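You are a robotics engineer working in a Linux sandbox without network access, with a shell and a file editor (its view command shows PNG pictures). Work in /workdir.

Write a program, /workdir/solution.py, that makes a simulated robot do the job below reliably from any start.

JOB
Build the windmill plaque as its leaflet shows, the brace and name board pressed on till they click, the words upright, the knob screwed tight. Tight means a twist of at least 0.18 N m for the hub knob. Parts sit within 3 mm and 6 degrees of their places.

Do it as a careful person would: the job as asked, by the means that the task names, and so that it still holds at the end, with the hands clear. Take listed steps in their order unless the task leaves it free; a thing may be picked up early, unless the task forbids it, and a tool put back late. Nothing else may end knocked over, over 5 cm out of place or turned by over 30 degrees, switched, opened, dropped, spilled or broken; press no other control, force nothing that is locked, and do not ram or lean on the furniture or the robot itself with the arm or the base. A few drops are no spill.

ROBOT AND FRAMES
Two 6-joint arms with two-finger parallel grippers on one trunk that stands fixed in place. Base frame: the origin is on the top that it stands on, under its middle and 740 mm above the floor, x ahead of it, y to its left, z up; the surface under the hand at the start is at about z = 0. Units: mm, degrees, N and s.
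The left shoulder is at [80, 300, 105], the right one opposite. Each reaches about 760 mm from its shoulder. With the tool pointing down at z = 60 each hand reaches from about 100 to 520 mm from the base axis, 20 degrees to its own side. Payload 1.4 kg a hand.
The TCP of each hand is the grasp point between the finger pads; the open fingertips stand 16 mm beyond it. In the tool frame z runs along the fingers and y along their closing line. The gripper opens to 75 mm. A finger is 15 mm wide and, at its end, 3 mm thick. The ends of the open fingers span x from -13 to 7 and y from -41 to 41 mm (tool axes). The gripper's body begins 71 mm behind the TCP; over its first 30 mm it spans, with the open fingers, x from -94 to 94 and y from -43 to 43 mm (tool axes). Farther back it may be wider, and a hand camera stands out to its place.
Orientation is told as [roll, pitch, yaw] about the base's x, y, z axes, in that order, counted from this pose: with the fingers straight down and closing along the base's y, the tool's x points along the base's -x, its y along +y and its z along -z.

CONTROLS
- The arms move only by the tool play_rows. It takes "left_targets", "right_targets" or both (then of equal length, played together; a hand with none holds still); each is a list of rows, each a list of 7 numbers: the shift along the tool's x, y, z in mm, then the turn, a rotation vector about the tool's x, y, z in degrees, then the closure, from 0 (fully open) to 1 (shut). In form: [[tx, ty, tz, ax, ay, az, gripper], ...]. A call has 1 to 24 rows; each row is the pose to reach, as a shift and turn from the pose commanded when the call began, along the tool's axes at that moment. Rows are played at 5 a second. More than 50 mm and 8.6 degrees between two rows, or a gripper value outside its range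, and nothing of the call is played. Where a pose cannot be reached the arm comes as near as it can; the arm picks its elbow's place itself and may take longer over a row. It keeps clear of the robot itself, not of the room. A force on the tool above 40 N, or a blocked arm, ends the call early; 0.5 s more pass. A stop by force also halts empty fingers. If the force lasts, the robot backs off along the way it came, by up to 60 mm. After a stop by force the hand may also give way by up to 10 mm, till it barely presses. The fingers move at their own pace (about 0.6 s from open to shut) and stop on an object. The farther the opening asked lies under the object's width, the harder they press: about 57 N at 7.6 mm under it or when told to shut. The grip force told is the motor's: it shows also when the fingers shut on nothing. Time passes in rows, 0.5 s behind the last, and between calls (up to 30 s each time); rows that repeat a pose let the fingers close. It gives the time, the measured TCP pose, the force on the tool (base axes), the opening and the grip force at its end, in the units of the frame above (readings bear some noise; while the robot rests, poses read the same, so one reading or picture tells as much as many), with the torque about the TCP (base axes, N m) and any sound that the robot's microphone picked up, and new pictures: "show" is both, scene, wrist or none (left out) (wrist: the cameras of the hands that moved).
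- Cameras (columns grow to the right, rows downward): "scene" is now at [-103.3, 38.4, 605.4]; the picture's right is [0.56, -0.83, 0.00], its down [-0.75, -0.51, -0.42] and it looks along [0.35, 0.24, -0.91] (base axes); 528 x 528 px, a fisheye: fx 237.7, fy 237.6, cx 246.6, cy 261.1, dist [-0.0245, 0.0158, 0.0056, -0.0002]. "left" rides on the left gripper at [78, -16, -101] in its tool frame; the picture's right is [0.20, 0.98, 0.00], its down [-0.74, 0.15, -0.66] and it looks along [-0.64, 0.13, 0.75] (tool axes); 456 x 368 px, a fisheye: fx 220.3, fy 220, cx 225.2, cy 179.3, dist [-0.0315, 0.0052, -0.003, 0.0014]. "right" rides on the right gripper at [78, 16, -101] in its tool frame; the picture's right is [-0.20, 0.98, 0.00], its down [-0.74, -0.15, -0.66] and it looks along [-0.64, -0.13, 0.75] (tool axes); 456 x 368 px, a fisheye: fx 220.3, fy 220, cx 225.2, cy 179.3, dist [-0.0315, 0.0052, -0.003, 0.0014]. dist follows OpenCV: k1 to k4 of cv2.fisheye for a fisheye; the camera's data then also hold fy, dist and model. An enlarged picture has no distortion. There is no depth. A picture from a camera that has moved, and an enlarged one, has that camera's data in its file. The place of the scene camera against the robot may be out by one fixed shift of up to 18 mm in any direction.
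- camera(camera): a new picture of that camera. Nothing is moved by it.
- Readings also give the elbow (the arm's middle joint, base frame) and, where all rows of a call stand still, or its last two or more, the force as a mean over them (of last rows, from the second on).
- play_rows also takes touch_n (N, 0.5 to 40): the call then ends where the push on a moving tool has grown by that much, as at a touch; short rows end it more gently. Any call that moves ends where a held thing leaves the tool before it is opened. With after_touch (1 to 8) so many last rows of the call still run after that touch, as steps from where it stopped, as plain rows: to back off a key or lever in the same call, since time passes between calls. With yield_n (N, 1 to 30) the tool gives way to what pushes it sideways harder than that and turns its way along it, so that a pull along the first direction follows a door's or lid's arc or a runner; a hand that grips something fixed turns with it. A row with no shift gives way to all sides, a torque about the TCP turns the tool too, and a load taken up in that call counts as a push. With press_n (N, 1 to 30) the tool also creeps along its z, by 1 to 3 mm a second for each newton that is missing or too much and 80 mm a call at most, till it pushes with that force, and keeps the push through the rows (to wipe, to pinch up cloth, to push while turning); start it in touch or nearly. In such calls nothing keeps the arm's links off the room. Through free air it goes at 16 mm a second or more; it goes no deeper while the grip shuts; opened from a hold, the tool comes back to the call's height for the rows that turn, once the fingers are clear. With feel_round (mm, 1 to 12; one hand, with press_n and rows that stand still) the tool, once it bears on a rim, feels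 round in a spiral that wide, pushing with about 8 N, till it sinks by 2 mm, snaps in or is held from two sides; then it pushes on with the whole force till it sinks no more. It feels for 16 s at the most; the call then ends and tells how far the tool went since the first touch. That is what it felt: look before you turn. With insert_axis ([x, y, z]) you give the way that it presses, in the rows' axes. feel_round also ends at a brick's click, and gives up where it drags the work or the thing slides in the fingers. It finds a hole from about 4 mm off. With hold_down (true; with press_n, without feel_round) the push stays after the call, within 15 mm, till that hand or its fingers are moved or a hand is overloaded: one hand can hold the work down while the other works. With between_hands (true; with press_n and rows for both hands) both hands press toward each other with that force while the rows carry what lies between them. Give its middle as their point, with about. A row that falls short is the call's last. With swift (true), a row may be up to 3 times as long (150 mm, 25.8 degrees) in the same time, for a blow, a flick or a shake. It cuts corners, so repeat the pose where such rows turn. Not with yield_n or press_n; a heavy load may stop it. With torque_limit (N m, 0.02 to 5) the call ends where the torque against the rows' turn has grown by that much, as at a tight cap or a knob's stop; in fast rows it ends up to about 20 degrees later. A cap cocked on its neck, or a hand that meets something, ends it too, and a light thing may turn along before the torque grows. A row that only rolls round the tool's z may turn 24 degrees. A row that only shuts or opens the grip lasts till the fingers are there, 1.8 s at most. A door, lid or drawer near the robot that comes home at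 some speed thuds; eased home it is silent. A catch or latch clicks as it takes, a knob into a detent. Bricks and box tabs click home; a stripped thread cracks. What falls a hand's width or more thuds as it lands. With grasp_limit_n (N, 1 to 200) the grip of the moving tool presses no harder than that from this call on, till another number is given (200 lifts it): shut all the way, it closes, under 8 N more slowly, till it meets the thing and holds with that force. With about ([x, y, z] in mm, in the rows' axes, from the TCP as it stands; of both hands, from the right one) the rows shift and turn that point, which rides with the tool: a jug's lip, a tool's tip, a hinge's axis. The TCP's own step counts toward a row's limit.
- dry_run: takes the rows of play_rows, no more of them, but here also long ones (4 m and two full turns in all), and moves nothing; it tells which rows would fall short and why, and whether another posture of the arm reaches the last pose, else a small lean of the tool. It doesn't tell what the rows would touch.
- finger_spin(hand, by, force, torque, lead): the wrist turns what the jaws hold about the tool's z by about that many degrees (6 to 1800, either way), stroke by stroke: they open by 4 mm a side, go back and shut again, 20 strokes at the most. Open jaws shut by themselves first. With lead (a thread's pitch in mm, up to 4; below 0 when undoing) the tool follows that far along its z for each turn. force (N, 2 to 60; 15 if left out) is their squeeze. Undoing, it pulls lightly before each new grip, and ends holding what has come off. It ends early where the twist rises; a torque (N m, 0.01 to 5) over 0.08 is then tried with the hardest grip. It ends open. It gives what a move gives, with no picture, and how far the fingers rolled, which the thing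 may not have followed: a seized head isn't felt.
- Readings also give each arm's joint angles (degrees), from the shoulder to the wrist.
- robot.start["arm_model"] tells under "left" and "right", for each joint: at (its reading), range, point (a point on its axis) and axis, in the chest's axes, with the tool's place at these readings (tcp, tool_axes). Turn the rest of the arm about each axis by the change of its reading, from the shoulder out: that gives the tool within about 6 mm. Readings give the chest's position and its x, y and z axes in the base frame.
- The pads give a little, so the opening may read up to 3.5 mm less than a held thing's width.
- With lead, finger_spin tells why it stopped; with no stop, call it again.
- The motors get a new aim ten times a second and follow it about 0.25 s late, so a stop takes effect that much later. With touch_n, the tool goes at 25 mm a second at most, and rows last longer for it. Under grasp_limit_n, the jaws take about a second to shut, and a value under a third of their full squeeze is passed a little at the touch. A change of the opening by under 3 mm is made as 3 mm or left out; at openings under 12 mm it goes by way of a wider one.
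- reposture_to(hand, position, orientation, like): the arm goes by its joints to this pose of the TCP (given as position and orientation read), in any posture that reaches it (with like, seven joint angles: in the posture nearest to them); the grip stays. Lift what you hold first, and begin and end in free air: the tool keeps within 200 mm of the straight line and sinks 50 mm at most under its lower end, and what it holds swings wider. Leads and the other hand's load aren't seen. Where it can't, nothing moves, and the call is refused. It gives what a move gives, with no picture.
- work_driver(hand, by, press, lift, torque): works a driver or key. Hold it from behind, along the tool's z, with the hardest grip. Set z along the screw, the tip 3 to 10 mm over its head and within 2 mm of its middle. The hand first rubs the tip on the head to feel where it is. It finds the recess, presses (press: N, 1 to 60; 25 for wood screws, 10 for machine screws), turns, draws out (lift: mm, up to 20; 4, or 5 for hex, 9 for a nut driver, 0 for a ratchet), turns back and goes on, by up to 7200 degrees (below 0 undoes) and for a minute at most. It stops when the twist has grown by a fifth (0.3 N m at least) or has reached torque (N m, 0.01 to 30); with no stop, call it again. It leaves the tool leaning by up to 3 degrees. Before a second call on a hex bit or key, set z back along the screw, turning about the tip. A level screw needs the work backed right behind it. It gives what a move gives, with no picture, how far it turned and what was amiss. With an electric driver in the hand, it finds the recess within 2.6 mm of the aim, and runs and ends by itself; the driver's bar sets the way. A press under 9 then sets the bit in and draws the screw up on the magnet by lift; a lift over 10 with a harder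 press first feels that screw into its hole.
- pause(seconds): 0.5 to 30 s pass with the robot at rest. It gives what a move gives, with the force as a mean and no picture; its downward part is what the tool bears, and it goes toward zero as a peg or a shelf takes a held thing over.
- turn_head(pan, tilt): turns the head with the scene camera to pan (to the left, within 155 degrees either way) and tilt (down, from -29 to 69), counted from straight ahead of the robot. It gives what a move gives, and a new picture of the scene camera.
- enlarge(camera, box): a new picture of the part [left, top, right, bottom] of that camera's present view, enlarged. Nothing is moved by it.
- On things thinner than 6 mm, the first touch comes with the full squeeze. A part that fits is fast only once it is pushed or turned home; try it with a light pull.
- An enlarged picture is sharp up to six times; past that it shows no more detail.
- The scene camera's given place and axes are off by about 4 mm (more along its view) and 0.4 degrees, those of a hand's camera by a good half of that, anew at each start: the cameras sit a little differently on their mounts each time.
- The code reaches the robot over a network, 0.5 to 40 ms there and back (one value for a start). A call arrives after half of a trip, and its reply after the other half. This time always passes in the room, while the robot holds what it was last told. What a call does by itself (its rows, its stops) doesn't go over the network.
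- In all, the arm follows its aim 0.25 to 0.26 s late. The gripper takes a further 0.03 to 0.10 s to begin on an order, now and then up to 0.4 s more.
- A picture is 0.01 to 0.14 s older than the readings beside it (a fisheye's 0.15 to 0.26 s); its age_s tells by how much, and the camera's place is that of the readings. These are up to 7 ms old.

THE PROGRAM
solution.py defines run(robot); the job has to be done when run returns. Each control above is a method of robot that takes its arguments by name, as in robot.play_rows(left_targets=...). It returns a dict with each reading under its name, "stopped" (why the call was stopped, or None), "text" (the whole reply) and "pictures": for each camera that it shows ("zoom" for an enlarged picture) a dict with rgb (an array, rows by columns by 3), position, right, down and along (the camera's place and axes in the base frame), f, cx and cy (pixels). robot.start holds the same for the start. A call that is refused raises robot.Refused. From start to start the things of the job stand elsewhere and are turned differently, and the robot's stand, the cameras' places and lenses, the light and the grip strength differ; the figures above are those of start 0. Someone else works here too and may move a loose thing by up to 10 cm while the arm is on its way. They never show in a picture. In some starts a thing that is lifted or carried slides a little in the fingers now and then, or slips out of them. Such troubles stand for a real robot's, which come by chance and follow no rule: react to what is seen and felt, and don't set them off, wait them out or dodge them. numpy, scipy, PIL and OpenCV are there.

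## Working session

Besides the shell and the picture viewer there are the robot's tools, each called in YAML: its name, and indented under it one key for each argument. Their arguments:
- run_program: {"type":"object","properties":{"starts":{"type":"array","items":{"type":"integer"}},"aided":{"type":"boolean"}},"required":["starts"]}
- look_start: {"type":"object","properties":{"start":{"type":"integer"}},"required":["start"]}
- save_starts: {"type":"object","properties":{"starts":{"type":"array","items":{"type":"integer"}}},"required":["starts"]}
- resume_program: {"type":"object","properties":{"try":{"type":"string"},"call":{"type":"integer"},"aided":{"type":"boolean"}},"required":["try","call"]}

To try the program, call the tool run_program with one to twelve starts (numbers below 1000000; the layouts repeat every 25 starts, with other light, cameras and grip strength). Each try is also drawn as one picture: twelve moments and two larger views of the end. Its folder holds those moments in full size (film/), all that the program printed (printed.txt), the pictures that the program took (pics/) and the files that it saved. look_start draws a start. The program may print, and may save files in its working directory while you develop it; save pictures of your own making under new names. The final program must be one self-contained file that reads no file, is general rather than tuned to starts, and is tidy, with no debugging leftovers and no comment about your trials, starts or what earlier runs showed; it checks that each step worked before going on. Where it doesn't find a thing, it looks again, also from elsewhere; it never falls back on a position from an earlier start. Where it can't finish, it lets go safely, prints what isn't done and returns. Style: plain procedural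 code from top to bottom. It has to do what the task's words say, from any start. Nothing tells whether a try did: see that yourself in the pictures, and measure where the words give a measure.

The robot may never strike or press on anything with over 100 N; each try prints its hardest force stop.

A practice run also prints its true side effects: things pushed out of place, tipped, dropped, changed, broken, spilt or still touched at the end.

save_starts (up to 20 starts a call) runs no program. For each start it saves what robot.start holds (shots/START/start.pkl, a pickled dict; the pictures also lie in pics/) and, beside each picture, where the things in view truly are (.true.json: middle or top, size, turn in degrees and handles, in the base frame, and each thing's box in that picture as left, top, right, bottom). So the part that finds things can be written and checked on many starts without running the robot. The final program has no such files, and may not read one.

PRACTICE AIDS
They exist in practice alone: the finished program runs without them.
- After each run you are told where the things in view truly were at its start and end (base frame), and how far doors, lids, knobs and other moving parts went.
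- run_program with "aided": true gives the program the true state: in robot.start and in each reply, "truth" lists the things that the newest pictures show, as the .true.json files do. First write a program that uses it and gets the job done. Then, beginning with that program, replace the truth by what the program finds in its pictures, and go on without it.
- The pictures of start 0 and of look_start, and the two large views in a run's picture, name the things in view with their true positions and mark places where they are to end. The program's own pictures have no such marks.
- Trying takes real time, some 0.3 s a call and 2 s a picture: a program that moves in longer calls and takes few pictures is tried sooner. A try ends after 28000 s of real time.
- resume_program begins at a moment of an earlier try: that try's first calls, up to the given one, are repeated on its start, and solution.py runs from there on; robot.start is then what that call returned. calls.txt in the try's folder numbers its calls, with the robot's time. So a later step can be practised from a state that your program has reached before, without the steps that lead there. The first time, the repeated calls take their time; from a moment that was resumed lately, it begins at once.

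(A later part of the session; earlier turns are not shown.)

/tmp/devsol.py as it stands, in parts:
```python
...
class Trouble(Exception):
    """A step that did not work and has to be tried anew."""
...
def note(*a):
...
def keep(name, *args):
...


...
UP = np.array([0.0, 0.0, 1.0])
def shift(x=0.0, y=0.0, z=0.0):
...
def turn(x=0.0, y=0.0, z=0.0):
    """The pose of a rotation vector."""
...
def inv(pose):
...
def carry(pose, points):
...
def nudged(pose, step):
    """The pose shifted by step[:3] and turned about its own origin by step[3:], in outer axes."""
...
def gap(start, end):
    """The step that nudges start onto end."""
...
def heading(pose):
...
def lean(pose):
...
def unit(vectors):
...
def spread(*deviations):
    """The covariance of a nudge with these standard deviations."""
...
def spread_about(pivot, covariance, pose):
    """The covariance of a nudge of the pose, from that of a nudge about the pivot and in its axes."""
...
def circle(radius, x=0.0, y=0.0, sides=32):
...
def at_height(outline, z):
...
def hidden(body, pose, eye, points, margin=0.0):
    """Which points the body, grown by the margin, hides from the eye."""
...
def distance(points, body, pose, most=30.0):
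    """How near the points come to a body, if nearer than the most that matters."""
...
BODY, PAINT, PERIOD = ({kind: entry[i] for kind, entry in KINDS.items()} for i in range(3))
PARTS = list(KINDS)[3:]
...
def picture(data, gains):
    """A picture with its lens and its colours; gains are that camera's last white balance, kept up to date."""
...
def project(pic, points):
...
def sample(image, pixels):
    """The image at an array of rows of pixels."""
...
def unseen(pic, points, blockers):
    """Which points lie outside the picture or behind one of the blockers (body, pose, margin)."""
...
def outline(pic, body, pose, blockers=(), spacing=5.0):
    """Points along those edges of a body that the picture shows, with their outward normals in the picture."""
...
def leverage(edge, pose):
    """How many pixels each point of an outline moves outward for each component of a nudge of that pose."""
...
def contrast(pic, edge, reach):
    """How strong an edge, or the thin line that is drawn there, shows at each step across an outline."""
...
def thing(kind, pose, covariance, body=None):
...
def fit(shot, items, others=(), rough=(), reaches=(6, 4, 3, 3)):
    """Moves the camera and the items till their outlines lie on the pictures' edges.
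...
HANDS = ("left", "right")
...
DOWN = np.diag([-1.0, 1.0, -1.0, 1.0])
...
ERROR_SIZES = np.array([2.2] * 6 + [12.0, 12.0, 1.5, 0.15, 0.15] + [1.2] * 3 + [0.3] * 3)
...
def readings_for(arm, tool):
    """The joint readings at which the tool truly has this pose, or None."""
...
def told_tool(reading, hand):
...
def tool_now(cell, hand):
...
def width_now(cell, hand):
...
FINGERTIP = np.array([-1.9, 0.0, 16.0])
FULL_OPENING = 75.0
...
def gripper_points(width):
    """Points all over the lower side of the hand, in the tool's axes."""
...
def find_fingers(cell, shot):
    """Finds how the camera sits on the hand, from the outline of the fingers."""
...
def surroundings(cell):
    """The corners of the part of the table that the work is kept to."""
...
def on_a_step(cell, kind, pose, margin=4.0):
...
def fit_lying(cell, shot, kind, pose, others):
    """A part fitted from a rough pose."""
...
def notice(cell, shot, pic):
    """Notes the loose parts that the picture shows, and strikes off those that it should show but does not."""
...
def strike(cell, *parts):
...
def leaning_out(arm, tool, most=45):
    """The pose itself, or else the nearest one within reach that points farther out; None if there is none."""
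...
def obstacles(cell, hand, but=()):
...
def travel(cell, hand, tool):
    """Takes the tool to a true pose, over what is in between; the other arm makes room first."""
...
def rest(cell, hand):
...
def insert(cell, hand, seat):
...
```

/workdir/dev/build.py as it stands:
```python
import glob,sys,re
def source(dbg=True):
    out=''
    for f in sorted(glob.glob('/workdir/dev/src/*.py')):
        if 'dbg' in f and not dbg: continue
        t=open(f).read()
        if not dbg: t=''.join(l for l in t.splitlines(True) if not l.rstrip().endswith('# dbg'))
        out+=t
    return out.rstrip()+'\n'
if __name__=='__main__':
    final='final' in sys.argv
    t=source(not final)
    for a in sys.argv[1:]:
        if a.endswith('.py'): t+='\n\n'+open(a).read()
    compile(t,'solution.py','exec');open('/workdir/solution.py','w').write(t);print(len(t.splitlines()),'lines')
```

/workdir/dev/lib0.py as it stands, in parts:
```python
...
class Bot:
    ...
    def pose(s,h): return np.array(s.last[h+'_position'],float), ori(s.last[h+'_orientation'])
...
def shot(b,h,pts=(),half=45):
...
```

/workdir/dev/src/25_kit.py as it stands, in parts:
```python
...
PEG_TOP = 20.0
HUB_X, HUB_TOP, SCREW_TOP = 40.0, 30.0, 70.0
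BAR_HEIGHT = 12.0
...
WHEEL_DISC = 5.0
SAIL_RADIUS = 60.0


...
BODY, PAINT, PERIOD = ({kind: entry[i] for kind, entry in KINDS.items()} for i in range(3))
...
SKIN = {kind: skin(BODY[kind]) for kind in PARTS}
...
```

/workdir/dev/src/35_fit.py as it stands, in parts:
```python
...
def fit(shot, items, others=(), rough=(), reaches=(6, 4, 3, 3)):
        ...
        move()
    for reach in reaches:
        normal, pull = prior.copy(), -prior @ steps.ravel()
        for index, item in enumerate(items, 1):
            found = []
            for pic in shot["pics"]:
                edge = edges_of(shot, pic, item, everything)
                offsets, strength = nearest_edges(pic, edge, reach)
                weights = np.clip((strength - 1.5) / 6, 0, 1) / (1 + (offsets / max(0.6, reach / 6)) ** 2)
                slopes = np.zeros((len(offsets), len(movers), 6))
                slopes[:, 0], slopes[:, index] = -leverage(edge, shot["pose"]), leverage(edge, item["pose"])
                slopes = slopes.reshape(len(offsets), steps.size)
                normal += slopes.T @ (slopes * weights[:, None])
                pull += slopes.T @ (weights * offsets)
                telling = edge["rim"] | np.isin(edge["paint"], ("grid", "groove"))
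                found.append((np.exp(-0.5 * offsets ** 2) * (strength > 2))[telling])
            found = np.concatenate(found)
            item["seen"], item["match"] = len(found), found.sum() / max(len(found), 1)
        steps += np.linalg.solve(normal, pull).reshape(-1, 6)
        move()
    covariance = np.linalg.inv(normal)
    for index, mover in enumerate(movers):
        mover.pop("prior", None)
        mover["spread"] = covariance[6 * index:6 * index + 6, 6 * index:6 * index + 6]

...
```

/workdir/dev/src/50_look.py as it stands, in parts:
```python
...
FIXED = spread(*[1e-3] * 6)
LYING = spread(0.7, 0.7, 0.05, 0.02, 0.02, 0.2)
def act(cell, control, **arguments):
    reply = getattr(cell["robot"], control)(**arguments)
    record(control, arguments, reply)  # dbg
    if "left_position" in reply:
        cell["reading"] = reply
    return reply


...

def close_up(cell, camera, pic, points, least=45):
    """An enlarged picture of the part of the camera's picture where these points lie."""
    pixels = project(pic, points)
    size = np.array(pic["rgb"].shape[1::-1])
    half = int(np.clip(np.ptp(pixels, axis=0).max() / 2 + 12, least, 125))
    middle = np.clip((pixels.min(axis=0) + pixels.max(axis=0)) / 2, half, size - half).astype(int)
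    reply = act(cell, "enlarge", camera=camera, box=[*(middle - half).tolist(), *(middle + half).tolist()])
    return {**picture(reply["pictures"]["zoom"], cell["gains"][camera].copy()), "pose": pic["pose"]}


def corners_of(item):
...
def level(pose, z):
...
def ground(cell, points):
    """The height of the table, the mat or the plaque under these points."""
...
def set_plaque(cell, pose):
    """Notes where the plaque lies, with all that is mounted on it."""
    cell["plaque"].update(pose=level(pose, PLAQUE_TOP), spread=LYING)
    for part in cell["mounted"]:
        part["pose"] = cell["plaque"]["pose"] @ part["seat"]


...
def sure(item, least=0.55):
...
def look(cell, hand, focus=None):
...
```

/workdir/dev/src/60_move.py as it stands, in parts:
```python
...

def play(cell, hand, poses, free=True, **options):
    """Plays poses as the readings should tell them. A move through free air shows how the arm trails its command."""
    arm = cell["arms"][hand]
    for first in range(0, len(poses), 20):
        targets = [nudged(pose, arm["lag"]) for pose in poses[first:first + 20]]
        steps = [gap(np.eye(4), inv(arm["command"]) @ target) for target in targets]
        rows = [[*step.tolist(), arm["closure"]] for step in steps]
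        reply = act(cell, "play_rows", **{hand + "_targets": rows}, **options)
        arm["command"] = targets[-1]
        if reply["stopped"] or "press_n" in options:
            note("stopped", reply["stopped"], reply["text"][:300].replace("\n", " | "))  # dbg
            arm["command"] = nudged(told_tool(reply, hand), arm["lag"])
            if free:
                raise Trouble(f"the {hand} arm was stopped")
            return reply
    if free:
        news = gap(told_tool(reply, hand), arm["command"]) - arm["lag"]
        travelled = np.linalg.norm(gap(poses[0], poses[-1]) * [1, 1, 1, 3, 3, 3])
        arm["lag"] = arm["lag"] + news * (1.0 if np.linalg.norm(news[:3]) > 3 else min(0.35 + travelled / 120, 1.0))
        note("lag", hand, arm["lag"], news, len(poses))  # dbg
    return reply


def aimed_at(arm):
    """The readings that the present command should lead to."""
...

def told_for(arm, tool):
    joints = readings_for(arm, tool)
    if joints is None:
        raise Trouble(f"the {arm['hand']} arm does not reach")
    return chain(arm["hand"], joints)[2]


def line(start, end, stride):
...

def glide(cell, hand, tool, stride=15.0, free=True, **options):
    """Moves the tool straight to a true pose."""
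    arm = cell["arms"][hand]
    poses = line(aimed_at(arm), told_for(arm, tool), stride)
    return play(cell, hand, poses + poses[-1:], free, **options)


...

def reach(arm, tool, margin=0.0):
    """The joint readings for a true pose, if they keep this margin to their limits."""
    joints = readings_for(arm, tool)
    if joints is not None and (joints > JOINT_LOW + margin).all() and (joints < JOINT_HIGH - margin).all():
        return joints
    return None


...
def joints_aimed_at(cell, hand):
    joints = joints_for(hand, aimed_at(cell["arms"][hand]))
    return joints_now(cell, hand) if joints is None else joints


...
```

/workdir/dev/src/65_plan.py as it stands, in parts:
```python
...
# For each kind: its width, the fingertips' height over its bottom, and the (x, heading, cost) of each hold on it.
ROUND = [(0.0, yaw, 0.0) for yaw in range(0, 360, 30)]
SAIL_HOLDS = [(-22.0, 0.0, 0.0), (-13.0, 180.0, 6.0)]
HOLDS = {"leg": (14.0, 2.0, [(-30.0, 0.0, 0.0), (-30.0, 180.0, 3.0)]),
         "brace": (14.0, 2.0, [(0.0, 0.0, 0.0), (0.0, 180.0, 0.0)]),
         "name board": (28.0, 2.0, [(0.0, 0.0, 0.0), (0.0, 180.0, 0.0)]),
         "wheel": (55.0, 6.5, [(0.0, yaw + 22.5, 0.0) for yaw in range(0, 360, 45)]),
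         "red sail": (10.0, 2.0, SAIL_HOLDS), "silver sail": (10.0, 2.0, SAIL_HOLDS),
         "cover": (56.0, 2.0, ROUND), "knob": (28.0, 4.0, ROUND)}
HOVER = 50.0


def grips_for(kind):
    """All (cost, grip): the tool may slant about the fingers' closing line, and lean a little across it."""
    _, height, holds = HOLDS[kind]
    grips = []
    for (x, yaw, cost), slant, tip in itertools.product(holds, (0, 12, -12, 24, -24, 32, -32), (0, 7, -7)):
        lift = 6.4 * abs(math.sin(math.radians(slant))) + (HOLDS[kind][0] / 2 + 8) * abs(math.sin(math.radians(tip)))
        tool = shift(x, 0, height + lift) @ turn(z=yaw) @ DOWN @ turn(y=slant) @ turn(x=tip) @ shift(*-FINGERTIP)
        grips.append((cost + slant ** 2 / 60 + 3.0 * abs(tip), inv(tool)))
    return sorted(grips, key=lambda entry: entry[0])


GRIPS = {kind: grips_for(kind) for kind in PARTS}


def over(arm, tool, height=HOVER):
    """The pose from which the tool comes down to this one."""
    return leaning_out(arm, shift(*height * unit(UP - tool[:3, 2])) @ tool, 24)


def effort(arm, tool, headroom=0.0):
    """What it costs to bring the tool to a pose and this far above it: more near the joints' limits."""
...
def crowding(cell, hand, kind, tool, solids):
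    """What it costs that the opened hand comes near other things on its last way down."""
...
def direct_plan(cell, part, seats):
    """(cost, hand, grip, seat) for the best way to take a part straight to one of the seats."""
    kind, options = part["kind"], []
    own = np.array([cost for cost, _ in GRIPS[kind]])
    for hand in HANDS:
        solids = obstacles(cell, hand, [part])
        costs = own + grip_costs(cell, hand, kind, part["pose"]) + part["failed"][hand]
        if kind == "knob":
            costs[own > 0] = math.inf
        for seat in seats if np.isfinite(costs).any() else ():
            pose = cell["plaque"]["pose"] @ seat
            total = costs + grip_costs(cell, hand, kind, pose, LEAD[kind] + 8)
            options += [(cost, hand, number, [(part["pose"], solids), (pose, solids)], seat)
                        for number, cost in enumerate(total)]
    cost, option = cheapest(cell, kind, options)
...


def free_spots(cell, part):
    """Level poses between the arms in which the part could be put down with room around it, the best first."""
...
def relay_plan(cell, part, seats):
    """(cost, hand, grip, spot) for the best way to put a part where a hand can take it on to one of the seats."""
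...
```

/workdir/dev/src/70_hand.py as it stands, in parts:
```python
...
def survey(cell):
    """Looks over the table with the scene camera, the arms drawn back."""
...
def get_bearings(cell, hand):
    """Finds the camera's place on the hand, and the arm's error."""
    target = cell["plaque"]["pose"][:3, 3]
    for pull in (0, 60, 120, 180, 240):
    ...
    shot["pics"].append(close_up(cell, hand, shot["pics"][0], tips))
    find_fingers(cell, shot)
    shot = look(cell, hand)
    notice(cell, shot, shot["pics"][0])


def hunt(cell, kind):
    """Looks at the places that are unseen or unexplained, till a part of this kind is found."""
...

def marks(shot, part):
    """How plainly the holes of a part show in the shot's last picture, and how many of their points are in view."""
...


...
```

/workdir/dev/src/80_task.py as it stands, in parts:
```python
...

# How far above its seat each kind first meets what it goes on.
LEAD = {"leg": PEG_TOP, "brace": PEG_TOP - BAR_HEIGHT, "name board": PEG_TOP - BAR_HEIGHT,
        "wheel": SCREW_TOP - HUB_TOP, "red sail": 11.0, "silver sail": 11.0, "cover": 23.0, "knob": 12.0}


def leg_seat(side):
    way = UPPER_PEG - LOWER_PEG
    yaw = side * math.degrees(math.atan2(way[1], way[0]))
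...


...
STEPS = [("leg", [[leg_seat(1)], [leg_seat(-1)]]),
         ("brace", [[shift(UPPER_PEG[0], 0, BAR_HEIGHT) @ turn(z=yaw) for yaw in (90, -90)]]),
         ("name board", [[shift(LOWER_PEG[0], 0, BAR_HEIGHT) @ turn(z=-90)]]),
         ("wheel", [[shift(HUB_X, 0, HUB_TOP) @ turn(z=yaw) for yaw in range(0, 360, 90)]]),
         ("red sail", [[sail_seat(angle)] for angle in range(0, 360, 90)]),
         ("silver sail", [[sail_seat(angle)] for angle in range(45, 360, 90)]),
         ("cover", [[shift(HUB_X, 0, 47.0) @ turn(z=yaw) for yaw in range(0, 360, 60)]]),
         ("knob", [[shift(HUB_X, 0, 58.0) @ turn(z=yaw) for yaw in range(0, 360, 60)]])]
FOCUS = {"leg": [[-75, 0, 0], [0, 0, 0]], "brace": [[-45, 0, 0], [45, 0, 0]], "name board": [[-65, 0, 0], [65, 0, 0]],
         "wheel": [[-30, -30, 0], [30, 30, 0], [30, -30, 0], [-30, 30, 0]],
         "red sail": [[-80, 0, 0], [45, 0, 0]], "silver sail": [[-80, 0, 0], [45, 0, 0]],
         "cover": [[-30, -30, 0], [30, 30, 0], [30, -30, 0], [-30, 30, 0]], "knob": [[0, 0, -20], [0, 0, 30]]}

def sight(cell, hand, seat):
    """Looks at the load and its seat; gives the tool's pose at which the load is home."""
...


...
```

```bash
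. /workdir/dev/rc; python3 - <<'E'
def sub(f,a,b,n=1):
    s=open(f).read();assert s.count(a)>=1,(f,a);open(f,'w').write(s.replace(a,b) if n==0 else s.replace(a,b,n))
def between(f,a,b,new):
    s=open(f).read();i=s.index(a);j=s.index(b,i) if b else len(s);open(f,'w').write(s[:i]+new+s[j:])
between('src/35_fit.py','                weights = np.clip((strength','            found = np.concatenate','''                scale = np.linalg.norm(edge["across"], axis=1)
                slack = np.hypot(0.55, 0.1 * scale) * max(1.0, reach / 3.6)
                weights = 0.15 * np.clip((strength - 1.5) / 6, 0, 1) / (slack ** 2 + offsets ** 2)
                slopes = np.zeros((len(offsets), len(movers), 6))
                slopes[:, 0], slopes[:, index] = -leverage(edge, shot["pose"]), leverage(edge, item["pose"])
                slopes = slopes.reshape(len(offsets), steps.size)
                # A whole outline may show a little too wide or too narrow; that says nothing about its distance.
                bulge = edge["rim"] * np.hypot(0.15, 0.12 * scale)
                common = weights * bulge / math.sqrt(1 + weights @ bulge ** 2)
                weighted = slopes * weights[:, None] - np.outer(common, common @ slopes)
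                normal += weighted.T @ slopes
                pull += weighted.T @ offsets
                telling = edge["rim"] | np.isin(edge["paint"], ("grid", "groove"))
                found.append((np.exp(-0.5 * (offsets / np.hypot(0.9, 0.2 * scale)) ** 2) * (strength > 2))[telling])
''')
sub('src/50_look.py','least=45','least=65')
sub('src/50_look.py','''        cell["reading"] = reply
''','''        cell["reading"] = reply
    cell["heard"] += str(reply.get("heard") or "")
''')
between('src/60_move.py','def play(','def told_for','''def play(cell, hand, poses, trust=math.inf, **options):
    """Plays poses as the readings should tell them.

    The arm trails its command: what the readings miss the last pose by is made up for in later moves, as far as it
    is trusted to be no touch. With no trust, a touch is expected and a stop is no trouble.
    """
    arm = cell["arms"][hand]
    travelled = np.linalg.norm(gap(arm["aim"], poses[-1]) * [1, 1, 1, 3, 3, 3])
    for first in range(0, len(poses), 20):
        part = poses[first:first + 20]
        rows = [[*gap(np.eye(4), inv(arm["aim"]) @ pose).tolist(), arm["closure"]] for pose in part]
        reply = act(cell, "play_rows", **{hand + "_targets": rows}, **options)
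        arm["aim"] = told_tool(reply, hand) if reply["stopped"] else part[-1]
        if reply["stopped"]:
            note("stopped", reply["stopped"], reply[hand + "_force"])  # dbg
            if trust:
                raise Trouble(f"the {hand} arm was stopped")
            return reply
    miss = gap(arm["aim"], told_tool(reply, hand))
    size = np.linalg.norm(miss[:3]) + 1e-6
    arm["aim"] = nudged(arm["aim"], miss * min(1.0, trust / size, 1.0 if size > 3 else 0.35 + travelled / 120))
    note("lag", hand, miss, len(poses))  # dbg
    return reply


''')
between('src/60_move.py','def glide(','def reach(','''def glide(cell, hand, tool, stride=15.0, trust=math.inf, **options):
    """Moves the tool straight to a true pose."""
    arm = cell["arms"][hand]
    poses = line(arm["aim"], told_for(arm, tool), stride)
    return play(cell, hand, poses + poses[-1:], trust, **options)


def settle(cell, hand, tool, within=1.2):
    """Glides to a pose near other things, and again till the readings agree."""
    for _ in range(4):
        glide(cell, hand, tool, 8.0, 0.8)
        miss = np.linalg.norm(gap(tool_now(cell, hand), tool) * [1, 1, 0.6, 1, 1, 1])
        if miss < within:
            return
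    if miss > 4:
        raise Trouble(f"the {hand} arm does not get there")


def set_fingers(cell, hand, opening):
    arm = cell["arms"][hand]
    arm["closure"] = float(np.clip(1 - opening / FULL_OPENING, 0, 1))
    play(cell, hand, [arm["aim"]] * 3, 0.0)


''')
sub('src/60_move.py','aimed_at(cell["arms"][hand]))','cell["arms"][hand]["aim"])')
# planning
between('src/65_plan.py','ROUND = ','def over(','''ROUND = [(0.0, yaw, 0.0) for yaw in range(0, 360, 30)]
SAIL_HOLDS = [(-22.0, 0.0, 0.0), (-15.0, 180.0, 3.0)]
HOLDS = {"leg": (14.0, 2.0, [(-30.0, 0.0, 0.0), (-30.0, 180.0, 3.0), (15.0, 0.0, 8.0), (15.0, 180.0, 8.0)]),
         "brace": (14.0, 2.0, [(0.0, 0.0, 0.0), (0.0, 180.0, 0.0)]),
         "name board": (28.0, 2.0, [(0.0, 0.0, 0.0), (0.0, 180.0, 0.0)]),
         "wheel": (55.0, 6.5, [(0.0, yaw + 22.5, 0.0) for yaw in range(0, 360, 45)]),
         "red sail": (10.0, 2.0, SAIL_HOLDS), "silver sail": (10.0, 2.0, SAIL_HOLDS),
         "cover": (56.0, 2.0, ROUND), "knob": (28.0, 7.0, ROUND)}
HOVER = 50.0


def grips_for(kind):
    """All (cost, grip): the tool may slant about the fingers' closing line, and lean a little across it."""
    width, height, holds = HOLDS[kind]
    fingertip = FINGERTIP * [kind != "knob", 1, 1]
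    opened = np.vstack([gripper_points(width + extra) for extra in (7, 14)])
    grips = []
    for (x, yaw, cost), slant, tip in itertools.product(holds, (0, 12, -12, 24, -24, 32, -32), (0, 7, -7)):
        lift = 6.4 * abs(math.sin(math.radians(slant))) + (width / 2 + 8) * abs(math.sin(math.radians(tip)))
        tool = shift(x, 0, height + lift) @ turn(z=yaw) @ DOWN @ turn(y=slant) @ turn(x=tip) @ shift(*-fingertip)
        if distance(carry(tool, opened), BODY[kind], np.eye(4)) > 0.9:
            grips.append((cost + slant ** 2 / 60 + 3.0 * abs(tip), inv(tool)))
    return sorted(grips, key=lambda entry: entry[0])


GRIPS = {kind: grips_for(kind) for kind in PARTS}


''')
E
cat > /tmp/g.py <<'E'
import sys;sys.path.insert(0,'/workdir/dev')
from env import *
for k in PARTS:
    print(k,len(GRIPS[k]),len(HOLDS[k][2])*21)
for c,g in GRIPS['red sail']:
    t=inv(g);print(round(c,1),carry(t,FINGERTIP),t[:3,2],t[0,0].round(2),round(distance(carry(t,np.vstack([gripper_points(10 + e) for e in (7, 14)])),BODY['red sail'],np.eye(4)),1))
E
python3 /tmp/g.py
```

```text
leg 84 84
brace 42 42
name board 42 42
wheel 168 168
red sail 36 42
silver sail 36 42
cover 252 252
knob 252 252
0.0 [-22.   0.   2.] [ 0.  0. -1.] -1.0 3.5
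2.4 [-22.     0.     3.33] [-0.21  0.   -0.98] -0.98 1.5
2.4 [-22.     0.     3.33] [ 0.21  0.   -0.98] -0.98 3.5
3.0 [-15.   0.   2.] [ 0.  0. -1.] 1.0 3.5
5.4 [-15.     0.     3.33] [ 0.21 -0.   -0.98] 0.98 3.5
5.4 [-15.     0.     3.33] [-0.21  0.   -0.98] 0.98 3.5
9.6 [-22.    0.    4.6] [ 0.41  0.   -0.91] -0.91 3.5
12.6 [-15.   -0.    4.6] [ 0.41 -0.   -0.91] 0.91 3.5
12.6 [-15.    0.    4.6] [-0.41  0.   -0.91] 0.91 2.9
17.1 [-22.     0.     5.39] [ 0.53  0.   -0.85] -0.85 3.5
20.1 [-15.    -0.     5.39] [ 0.53 -0.   -0.85] 0.85 3.5
20.1 [-15.    -0.     5.39] [-0.53  0.   -0.85] 0.85 1.6
21.0 [-22.    -0.     3.58] [ 0.   -0.12 -0.99] -1.0 2.8
21.0 [-22.     0.     3.58] [ 0.    0.12 -0.99] -1.0 2.8
23.4 [-22.    -0.     4.91] [-0.21 -0.12 -0.97] -0.98 2.0
23.4 [-22.     0.     4.91] [-0.21  0.12 -0.97] -0.98 2.1
23.4 [-22.    -0.     4.91] [ 0.21 -0.12 -0.97] -0.98 2.8
23.4 [-22.     0.     4.91] [ 0.21  0.12 -0.97] -0.98 2.8
24.0 [-15.     0.     3.58] [ 0.    0.12 -0.99] 1.0 2.8
24.0 [-15.    -0.     3.58] [-0.   -0.12 -0.99] 1.0 2.8
26.4 [-15.     0.     4.91] [ 0.21  0.12 -0.97] 0.98 2.1
26.4 [-15.     0.     4.91] [ 0.21 -0.12 -0.97] 0.98 2.1
26.4 [-15.     0.     4.91] [-0.21  0.12 -0.97] 0.98 2.8
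26.4 [-15.    -0.     4.91] [-0.21 -0.12 -0.97] 0.98 2.8
30.6 [-22.    -0.     6.19] [ 0.4  -0.12 -0.91] -0.91 2.4
30.6 [-22.     0.     6.19] [ 0.4   0.12 -0.91] -0.91 2.4
33.6 [-15.     0.     6.19] [ 0.4   0.12 -0.91] 0.91 2.1
33.6 [-15.     0.     6.19] [ 0.4  -0.12 -0.91] 0.91 2.1
33.6 [-15.     0.     6.19] [-0.4   0.12 -0.91] 0.91 2.4
33.6 [-15.    -0.     6.19] [-0.4  -0.12 -0.91] 0.91 2.4
38.1 [-22.     0.     6.98] [ 0.53 -0.12 -0.84] -0.85 2.1
38.1 [-22.    -0.     6.98] [ 0.53  0.12 -0.84] -0.85 2.1
41.1 [-15.     0.     6.98] [ 0.53  0.12 -0.84] 0.85 1.2
41.1 [-15.     0.     6.98] [ 0.53 -0.12 -0.84] 0.85 1.2
41.1 [-15.     0.     6.98] [-0.53  0.12 -0.84] 0.85 1.7
41.1 [-15.    -0.     6.98] [-0.53 -0.12 -0.84] 0.85 2.0
```

```bash
. /workdir/dev/rc; cat > ed.py <<'E'
def sub(f,a,b,n=1):
    f='/workdir/dev/src/'+f;s=open(f).read();assert s.count(a)>=1,(f,a);open(f,'w').write(s.replace(a,b) if n==0 else s.replace(a,b,n))
def between(f,a,b,new):
    f='/workdir/dev/src/'+f;s=open(f).read();i=s.index(a);j=s.index(b,i) if b else len(s);open(f,'w').write(s[:i]+new+s[j:])
E
python3 - <<'E'
from ed import *
sub('65_plan.py','''        if distance(carry(tool, opened), BODY[kind], np.eye(4)) > 0.9:
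            grips.append((cost + slant ** 2 / 60 + 3.0 * abs(tip), inv(tool)))''','''        room = distance(carry(tool, opened), BODY[kind], np.eye(4))
        if room > 0.9:
            grips.append((cost + slant ** 2 / 60 + 3.0 * abs(tip) + 4 * max(0.0, 2.5 - room), inv(tool)))''')
sub('65_plan.py','part["failed"][hand]','cell["failed"][hand]',0)
sub('25_kit.py','''SAIL_RADIUS = 60.0
''','''SAIL_RADIUS = 59.7
# The words on the name board, over 105 by 14 mm.
WORDS = ["########..###....#######..####...###......###....###..###.###.###.###.",
         ".###..##..###....###..##...###..####......##......##..###...#..##...#.",
         ".###.#....####...###.###...####.####......##......##..###.##...##.....",
         ".#####...##.##...######....####.####......###.....##..######...#####..",
         ".###.#...######..###.##....#.#######......###....###..###......##.....",
         ".###....##...##..###.###...#.###.###......###..#####..###......##...##",
         "####...###..#########.###.###.##.###.....############.####....########"]
''')
between('70_hand.py','def marks(',None,'''def holes_shown(shot, part):
    """How plainly a leg's holes show where they should be."""
    pic = shot["pics"][-1]
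    edge = outline(pic, part["body"], part["pose"], shot["blockers"], 2.0)
    holes = edge["paint"] == "hole"
    return np.minimum(contrast(pic, edge, 2)[holes].max(axis=1), 8.0).sum() / 8 / max(holes.sum(), 1)


def square_shown(shot, part):
    """How much brighter it is where the wheel's square hole should let the ground show than around that."""
    pic = shot["pics"][-1]
    points = carry(part["pose"], at_height(np.mgrid[-11:11:0.3, -11:11:0.3].reshape(2, -1).T, 0.0))
    points = points[~unseen(pic, points, shot["blockers"])]
    through = ~hidden(part["body"], part["pose"], pic["pose"][:3, 3], points - 0.1 * part["pose"][:3, 2])
    return likeness_of(through, sample(pic["rgb"], project(pic, points)[None])[0, :, 1])


def words_shown(shot, part):
    """How like its words the name board's face is."""
    pic = shot["pics"][-1]
    ink = np.array([[letter == "#" for letter in row] for row in WORDS])
    y, x = np.mgrid[6:-7:-2, -52.25:52:1.5]
    points = carry(part["pose"], at_height(np.c_[x.ravel(), y.ravel()], BAR_HEIGHT))
    shown = ~unseen(pic, points, shot["blockers"])
    colours = sample(cv2.GaussianBlur(pic["rgb"], (0, 0), 1.0), project(pic, points[shown])[None])[0] + 5
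    return likeness_of(ink.ravel()[shown], colours[:, 1] / colours[:, 0])


def likeness_of(first, second):
    return np.corrcoef(first, second)[0, 1] if len(first) > 50 and first.std() * second.std() > 0 else 0.0


FACING = {"leg": holes_shown, "wheel": square_shown, "name board": words_shown}


def set_facing(shot, part):
    """Tells which way round a part lies where its outline does not; gives how sure that is."""
    kind = part["kind"]
    if kind not in FACING:
        return 1.0
    other = {**part, "pose": part["pose"] @ turn(z=PERIOD[kind])}
    lead = part.get("facing", 0.0) + FACING[kind](shot, part) - FACING[kind](shot, other)
    note("facing", kind, FACING[kind](shot, part), FACING[kind](shot, other))  # dbg
    if lead < 0:
        part["pose"] = other["pose"]
    part["facing"] = abs(lead)
    return part["facing"]


def suspect(cell, place, radius):
    """Marks the table around a place as worth a look."""
    for paint, interest in cell["unseen"].items():
        row, column = (np.asarray(place[:2]) - surroundings(cell)[0]) / 3
        cv2.circle(interest, (round(column), round(row)), round(radius / 3), 5.0, -1)


def examine(cell, hand, part):
    """Looks closely at a part. Gives its pose as the hand has to go for it; raises Trouble if it is not there."""
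    shot = look(cell, hand, corners_of(part))
    keep("examine", cell, shot, part)  # dbg
    kind, before, others = part["kind"], part["pose"], [cell["plaque"], *cell["mounted"]]
    if "examined" not in part:
        notice(cell, shot, shot["pics"][0])
        near = [other for other in cell["loose"]
                if other["kind"] == kind and math.dist(other["pose"][:3, 3], before[:3, 3]) < 25]
        strike(cell, part, *near[:1])
        cell["loose"].append(part)
        part.update(fit_lying(cell, shot, kind, near[0]["pose"] if near else before, others))
    floor = ground(cell, carry(part["pose"], SKIN[kind])).max()
    if lean(part["pose"]) < 2 and abs(part["pose"][2, 3] - floor) < 2.5:
        part.update(pose=level(part["pose"], floor), spread=spread(2, 2, 0.15, 0.1, 0.1, 2))
    else:
        part["spread"] = spread(2, 2, 1.5, 3, 3, 2)
    seen = {**shot, "pics": [dict(pic) for pic in shot["pics"]]}
    fit(seen, [part], others, [part])
    note("examined", kind, part["pose"][:3, 3], heading(part["pose"]), lean(part["pose"]), part["seen"], part["match"], gap(shot["pose"], seen["pose"]))  # dbg
    if not sure(part, 0.5):
        strike(cell, part)
        suspect(cell, before[:3, 3], 130)
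        notice(cell, shot, shot["pics"][0])
        raise Trouble(f"the {kind} is not where it was seen")
    set_facing(seen, part)
    part["examined"] = True
    return shot["pose"] @ inv(seen["pose"]) @ part["pose"]


def see_load(cell, hand, shot):
    """Finds how the part sits in the fingers: as it was taken, or else slid and turned between the pads."""
    keep("see_load", cell, shot)  # dbg
    arm = cell["arms"][hand]
    kind, tool = arm["load"], shot["pose"] @ inv(arm["mount"])
    view = {**shot, "spread": FIXED, "blockers": shot["blockers"][:-1]}
    pads, pose, trials = tool @ shift(*FINGERTIP - 5 * UP), tool @ arm["first grip"], []
    for doubt in (spread(0.7, 0.5, 0.5, 1.0, 1.2, 1.0), spread(6, 1, 4, 5, 9, 3)):
        trials.append(thing(kind, pose, spread_about(pads, doubt, pose)))
        fit(view, trials[-1:], [cell["plaque"], *cell["mounted"]], trials[-1:])
        if sure(trials[-1], 0.8):
            break
    load = max(trials, key=lambda trial: trial["match"] + 0.12 * (trial is trials[0]))
    note("load", kind, [(t["seen"], round(t["match"], 2)) for t in trials], gap(arm["first grip"], inv(tool) @ load["pose"]))  # dbg
    if not sure(load, 0.4):
        raise Trouble(f"the {kind} does not sit in the fingers")
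    arm["grip"] = inv(tool) @ load["pose"]
    if load is not trials[0]:
        arm["first grip"] = arm["grip"]


def holds(cell, hand):
    return -6 < width_now(cell, hand) - HOLDS[cell["arms"][hand]["load"]][0] < 4


def check_held(cell, hand):
    if not holds(cell, hand):
        raise Trouble(f"the {cell['arms'][hand]['load']} is not in the {hand} hand")


def pick(cell, hand, part, grip):
    """Takes a part that has been examined, and lifts it a little."""
    arm, kind = cell["arms"][hand], part["kind"]
    opening = HOLDS[kind][0] + 14
    glide(cell, hand, over(arm, part["pose"] @ inv(grip), 25.0))
    before = part["pose"]
    tool = examine(cell, hand, part) @ inv(grip)
    if np.linalg.norm(gap(before, part["pose"])[3:]) > 20 or part.get("facing", 1.0) < 0.25:
        raise Trouble(f"it is not sure which way round the {kind} lies")
    points = carry(tool, gripper_points(opening))
    tool = shift(z=max(0.0, (ground(cell, points) + 1.0 - points[:, 2]).max())) @ tool
    arm["closure"] = 1 - opening / FULL_OPENING
    settle(cell, hand, over(arm, tool, 15.0), 2.0)
    settle(cell, hand, tool, 1.5)
    pose = examine(cell, hand, part)
    offset = gap(grip, inv(tool_now(cell, hand)) @ pose)
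    if np.linalg.norm(offset[:3]) > 2.5:
        settle(cell, hand, pose @ inv(grip), 1.5)
        pose = examine(cell, hand, part)
        offset = gap(grip, inv(tool_now(cell, hand)) @ pose)
    set_fingers(cell, hand, 0.0)
    strike(cell, part)
    arm["load"] = kind
    arm["grip"] = arm["first grip"] = nudged(grip, offset * [1, 0, 1, 0, 1, kind == "wheel"])
    note("picked", kind, offset, width_now(cell, hand))  # dbg
    check_held(cell, hand)
    glide(cell, hand, leaning_out(arm, shift(z=35) @ tool), 10.0)
    check_held(cell, hand)


def let_go(cell, hand):
    """Eases off, opens the fingers a little and draws them back."""
    arm, tool = cell["arms"][hand], tool_now(cell, hand)
    glide(cell, hand, tool, trust=0.0)
    set_fingers(cell, hand, HOLDS[arm["load"]][0] + 11)
    arm["load"] = None
    glide(cell, hand, over(arm, tool, 22.0), 8.0)
    arm["closure"] = 0.0
    glide(cell, hand, over(arm, tool))


def put_down(cell, hand, spot):
    arm = cell["arms"][hand]
    part = {**thing(arm["load"], spot, LYING), "merit": 0.0, "sharp": 0.0, "relayed": True}
    travel(cell, hand, over(arm, spot @ inv(arm["grip"]), 30.0))
    check_held(cell, hand)
    see_load(cell, hand, look(cell, hand))
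    settle(cell, hand, shift(z=8) @ spot @ inv(arm["grip"]), 2.0)
    glide(cell, hand, shift(z=-1.0) @ spot @ inv(arm["grip"]), 5.0, 0.0)
    cell["loose"].append(part)
    let_go(cell, hand)


def spot_for_load(cell, hand):
    """A free spot where the hand can put its load down, or None."""
    arm = cell["arms"][hand]
    solids = obstacles(cell, hand)
    for _, spot in free_spots(cell, {"kind": arm["load"]}):
        tool = spot @ inv(arm["grip"])
        if effort(arm, tool, 20.0) < 15 and crowding(cell, hand, arm["load"], tool, solids) < 15:
            return spot
    return None


def recover(cell, hand):
    """After trouble: draws the hand up, and puts down what it still holds."""
    arm = cell["arms"][hand]
    if arm["resting"]:
        return
    tool = tool_now(cell, hand)
    if arm["load"] and not holds(cell, hand):
        suspect(cell, tool[:3, 3], 150)
        arm["load"] = None
    if not arm["load"]:
        set_fingers(cell, hand, max(width_now(cell, hand) + 10, FULL_OPENING * (1 - arm["closure"])))
    glide(cell, hand, leaning_out(arm, shift(z=np.clip(ground(cell, tool[:3, 3]) + 110 - tool[2, 3], 0, 60)) @ tool), 10.0)
    if arm["load"]:
        spot = spot_for_load(cell, hand)
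        if spot is None:
            raise Trouble(f"there is no room to put the {arm['load']} down")
        put_down(cell, hand, spot)


''')
between('80_task.py','# How far above its seat','def leg_seat','''# How far above its seat each kind first meets what it goes on.
LEAD = {"leg": PEG_TOP, "brace": PEG_TOP - BAR_HEIGHT, "name board": PEG_TOP - BAR_HEIGHT,
        "wheel": SCREW_TOP - HUB_TOP, "red sail": 11.0, "silver sail": 11.0, "cover": 23.0, "knob": 12.5}
POST_HEIGHT = 16.0


''')
between('80_task.py','def sight(',None,'''def seat_pose(cell, kind, seat):
    """Where a seat is; those of the sails go with the wheel, which has some play on its post."""
    pose = cell["plaque"]["pose"]
    if "sail" in kind:
        wheel = next(part for part in cell["mounted"] if part["kind"] == "wheel")
        pose = wheel["pose"] @ inv(wheel["seat"])
    return pose @ seat


def refit_mounted(cell, shot, part, doubt):
    """Fits a mounted part anew; gives how far it is off its seat."""
    trial = {**part, "spread": doubt}
    fit({**shot, "spread": FIXED}, [trial], [cell["plaque"], *(other for other in cell["mounted"] if other is not part)], [trial])
    if sure(trial):
        part.update(pose=trial["pose"], sits=inv(cell["plaque"]["pose"]) @ trial["pose"])
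    part.update(seen=trial["seen"], match=trial["match"])
    return gap(seat_pose(cell, part["kind"], part["seat"]), part["pose"])


def sight(cell, hand, seat):
    """Looks at the load and its seat; gives the tool's pose at which the load is home."""
    arm, kind = cell["arms"][hand], cell["arms"][hand]["load"]
    check_held(cell, hand)
    poses = tool_now(cell, hand) @ arm["grip"], seat_pose(cell, kind, seat)
    shot = look(cell, hand, np.vstack([carry(pose, FOCUS[kind]) for pose in poses]))
    see_load(cell, hand, shot)
    for wheel in cell["mounted"] if "sail" in kind else ():
        if wheel["kind"] == "wheel":
            wheel["pose"] = cell["plaque"]["pose"] @ wheel["seat"] @ turn(z=heading(inv(wheel["seat"]) @ wheel["sits"]))
            off = refit_mounted(cell, shot, wheel, spread(0.6, 0.6, 0.5, 0.1, 0.1, 0.8))
            note("wheel", off, wheel["seen"], wheel["match"])  # dbg
    note("off seat", gap(seat_pose(cell, kind, seat), shot["pose"] @ inv(arm["mount"]) @ arm["grip"]))  # dbg
    return seat_pose(cell, kind, seat) @ inv(arm["grip"])


def load_off(cell, hand, home):
    """How far the load is from where it is with the tool at home."""
    grip = cell["arms"][hand]["grip"]
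    return (tool_now(cell, hand) @ grip - home @ grip)[:3, 3]


def lower(cell, hand, home, start, end):
    """Lowers the load step by step between two heights over its seat, and stops where it bears on something."""
    for height in np.linspace(start, end, math.ceil((start - end) / 6) + 1)[1:]:
        reply = glide(cell, hand, shift(z=height) @ home, 3.0, 0.0)
        note("down", height, load_off(cell, hand, home), reply[hand + "_force"], cell["heard"])  # dbg
        if reply["stopped"] or load_off(cell, hand, home)[2] > height + 6:
            return


def feel_for_seat(cell, hand, seat, home, entry, depth=0.0):
    """Tries the likeliest places, one after the other, till the load sinks onto its seat.

    A picture tells least along the line of sight, so the tries spread that way first.
    """
    ray = unit(home[:3, 3] - (home @ cell["arms"][hand]["mount"])[:3, 3])[:2]
    places = np.mgrid[-6:6.1:0.5, -6:6.1:0.5].reshape(2, -1).T
    doubt = np.linalg.inv(0.5 * np.eye(2) + 3 * np.outer(ray, ray))
    chances = (1 + ((places @ doubt) * places).sum(axis=1) / 4) ** -3.0
    catches = expit((1.3 - cdist(places, places)) / 0.25)
    for _ in range(12):
        glide(cell, hand, shift(z=entry + 5) @ home, 8.0)
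        home = sight(cell, hand, seat)
        aimed = shift(*places[np.argmax(catches @ chances)]) @ home
        settle(cell, hand, shift(z=entry + 3) @ aimed, 0.9)
        tried = load_off(cell, hand, home)[:2]
        note("try", (aimed - home)[:2, 3], tried)  # dbg
        lower(cell, hand, aimed, entry + 3, depth - 3)
        home = sight(cell, hand, seat)
        if load_off(cell, hand, home)[2] < depth + 3.5:
            return home
        chances *= 1 - 0.8 * catches[np.argmin(np.linalg.norm(places - tried, axis=1))]
        glide(cell, hand, shift(z=entry + 5 - load_off(cell, hand, home)[2]) @ tool_now(cell, hand), 5.0, 0.0)
    raise Trouble(f"the {cell['arms'][hand]['load']} does not go onto its seat")


def press_home(cell, hand):
    """Presses the load down, a little harder each time, till it has clicked."""
    tool = tool_now(cell, hand)
    for depth in range(6, 25, 3):
        clicked = "snap" in cell["heard"]
        reply = glide(cell, hand, shift(z=-depth) @ tool, 3.0, 0.0)
        note("press", depth, load_off(cell, hand, tool), reply[hand + "_force"], cell["heard"])  # dbg
        if clicked or reply["stopped"]:
            break
    if "snap" not in cell["heard"]:
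        raise Trouble(f"the {cell['arms'][hand]['load']} does not click")


def insert(cell, hand, seat):
    """Puts the load on its seat, lets go, and checks that it sits there."""
    arm, kind = cell["arms"][hand], cell["arms"][hand]["load"]
    entry = LEAD[kind]
    travel(cell, hand, leaning_out(arm, shift(z=entry + 22) @ seat_pose(cell, kind, seat) @ inv(arm["grip"])))
    home = sight(cell, hand, seat)
    keep("insert", cell, hand, seat)  # dbg
    if kind == "knob": raise SystemError("knob")  # dbg
    if kind == "wheel":
        settle(cell, hand, shift(z=entry + 4) @ home, 1.5)
        home, entry = sight(cell, hand, seat), POST_HEIGHT
        settle(cell, hand, shift(z=LEAD[kind] + 2) @ home)
        lower(cell, hand, home, LEAD[kind] + 2, LEAD[kind] - 10)
    cell["heard"] = ""
    feel_for_seat(cell, hand, seat, home, entry)
    if kind in ("brace", "name board"):
        press_home(cell, hand)
    part = {**thing(kind, seat_pose(cell, kind, seat), FIXED), "seat": seat}
    part["sits"] = inv(cell["plaque"]["pose"]) @ part["pose"]
    cell["mounted"].append(part)
    let_go(cell, hand)
    shot = look(cell, hand, corners_of(part))
    keep("verify", cell, shot, part)  # dbg
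    off = refit_mounted(cell, shot, part, spread(1.5, 1.5, 1.0, 2, 2, 2))
    note("verify", kind, part["seen"], part["match"], off)  # dbg
    if "snap" not in cell["heard"] and not (sure(part) and np.abs(off / [2.5, 2.5, 2.5, 3.5, 3.5, 4.5]).max() < 1):
        cell["mounted"].pop()
        cell["loose"].append({**part, "merit": 0.0, "sharp": 0.0})
        raise Trouble(f"the {kind} does not sit right")


def choose(cell, kind, seats):
    """The part to take next, the hand, the grip, and the seat or else the spot to take it to."""
    plans = []
    parts = [part for part in cell["loose"] if part["kind"] == kind]
    for part in parts:
        cost, hand, grip, seat = direct_plan(cell, part, seats)
        if kind == "knob" and on_a_step(cell, kind, part["pose"], 0.0):
            cost = math.inf
        plans.append((cost - 6 * ("examined" in part) - 8 * ("relayed" in part), part, hand, grip, seat, None))
    for part in parts:
        if min(plan[0] for plan in plans) > 15:
            cost, hand, grip, spot = relay_plan(cell, part, seats)
            plans.append((cost + 12 - 6 * ("examined" in part) + 20 * ("relayed" in part), part, hand, grip, None, spot))
    plan = min(plans, key=lambda plan: plan[0])
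    note("plan", kind, [round(p[0], 1) for p in plans], plan[1]["pose"][:3, 3], plan[2], "relay" if plan[4] is None else "direct")  # dbg
    if not math.isfinite(plan[0]):
        strike(cell, *parts)
        raise Trouble(f"no hand gets at the {kind}")
    return plan[1:]


def advance(cell, kind, seats):
    """Takes one step towards filling one of the seats with a part of this kind."""
    keep("advance", cell)  # dbg
    hunt(cell, kind)
    part, hand, grip, seat, spot = choose(cell, kind, seats)
    arm = cell["arms"][hand]
    arm["closure"] = 0.0
    cell["failed"][hand] += 4
    travel(cell, hand, over(arm, part["pose"] @ inv(grip)))
    if "examined" not in part:
        examine(cell, hand, part)
    else:
        pick(cell, hand, part, grip)
        if seat is None:
            put_down(cell, hand, spot)
        else:
            insert(cell, hand, seat)
            cell["failed"] = dict.fromkeys(HANDS, 4.0 * (hand == "none"))
            return
    cell["failed"][hand] -= 4


def open_places(cell):
    """The kind and the seats of each place that is still to be filled, in the leaflet's order."""
    taken = [part["seat"] for part in cell["mounted"]]
    return [(kind, seats) for kind, places in STEPS for seats in places
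            if not any(np.array_equal(seat, other) for seat in seats for other in taken)]


def new_cell(robot):
    cell = {"robot": robot, "reading": robot.start, "gains": {name: np.ones(3) for name in (*HANDS, "scene")},
            "mounted": [], "loose": [], "arms": {}, "unseen": {paint: 1.0 for paint in ("black", "red", "white")},
            "heard": "", "failed": dict.fromkeys(HANDS, 0.0)}
    for hand in HANDS:
        tool = told_tool(robot.start, hand)
        camera = picture(robot.start["pictures"][hand], cell["gains"][hand])["pose"]
        cell["arms"][hand] = {"hand": hand, "error": np.zeros(len(ERROR_SIZES)), "spread": np.diag(ERROR_SIZES ** 2),
                              "mount": inv(tool) @ camera, "mount spread": spread(2.5, 2.5, 2.5, 0.25, 0.25, 0.25),
                              "looked from": tool, "aim": tool, "closure": 0.0, "load": None, "resting": False}
    return cell


def build(cell):
    troubles = 0
    while (places := open_places(cell)) and troubles < 12:
        kind = places[0][0]
        try:
            if troubles:
                for hand in HANDS:
                    recover(cell, hand)
            advance(cell, kind, [seat for other, seats in places if other == kind for seat in seats])
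            troubles *= len(open_places(cell)) == len(places)
        except Trouble as trouble:
            note("TROUBLE", trouble)  # dbg
            troubles += 1


def run(robot):
    cell = new_cell(robot)
    survey(cell)
    for hand in HANDS:
        get_bearings(cell, hand)
    try:  # dbg
        build(cell)
    except SystemError: return  # dbg
    for hand in HANDS:
        rest(cell, hand)
''')
sub('80_task.py','dict.fromkeys(HANDS, 4.0 * (hand == "none"))','dict.fromkeys(HANDS, 0.0)')
sub('80_task.py','shift(HUB_X, 0, 58.0)','shift(HUB_X, 0, 57.5)')
sub('50_look.py','part["seat"]','part["sits"]')
E
grep -n '"lag"\|"command"\|free=\|aimed_at(' src/*.py; python3 build.py
```

```text
src/60_move.py:24:    note("lag", hand, miss, len(poses))  # dbg
src/60_move.py:162:def joints_aimed_at(cell, hand):
src/60_move.py:175:    follow(cell, hand, route(cell, hand, joints_aimed_at(cell, hand), end))
src/60_move.py:186:        stops = joints_aimed_at(cell, hand), resting_joints(hand)
2049 lines
```

```bash
. /workdir/dev/rc; python3 - <<'E'
from ed import *
sub('60_move.py','''    joints = readings_for(arm, tool)
    if joints is None:
        raise''','''    joints = None if tool is None else readings_for(arm, tool)
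    if joints is None:
        raise''')
between('80_task.py','def build(',None,'''def next_move(cell):
    """Does what comes next: clearing up after trouble, getting to know the table, or a step of the leaflet."""
    strangers = [hand for hand in HANDS if not cell["arms"][hand]["knows its way"]]
    if cell["upset"]:
        for hand in HANDS:
            recover(cell, hand)
        cell["upset"] = False
    elif "plaque" not in cell:
        survey(cell)
    elif strangers:
        get_bearings(cell, strangers[0])
    else:
        places = open_places(cell)
        advance(cell, places[0][0], [seat for kind, seats in places if kind == places[0][0] for seat in seats])


def build(cell):
    troubles = []
    while open_places(cell) and troubles.count(len(cell["mounted"])) < 12:
        try:
            next_move(cell)
        except (Trouble, cell["robot"].Refused, np.linalg.LinAlgError) as trouble:
            note("TROUBLE", trouble)  # dbg
            troubles.append(len(cell["mounted"]))
            cell["upset"] = True


def run(robot):
    cell = new_cell(robot)
    try:  # dbg
        build(cell)
    except SystemError: return  # dbg
    for hand in HANDS:
        rest(cell, hand)
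''')
sub('80_task.py','"heard": "", ','"heard": "", "upset": False, ')
sub('80_task.py','"load": None, "resting": False}','''"load": None, "resting": False,
                              "knows its way": False}''')
sub('70_hand.py','''    find_fingers(cell, shot)
    shot = look(cell, hand)
''','''    find_fingers(cell, shot)
    shot = look(cell, hand)
    cell["arms"][hand]["knows its way"] = True
''')
E
python3 build.py; rm -rf ../runs/00[1-8]_* ../runs/014* ../runs/015*
```

```text
2060 lines
```

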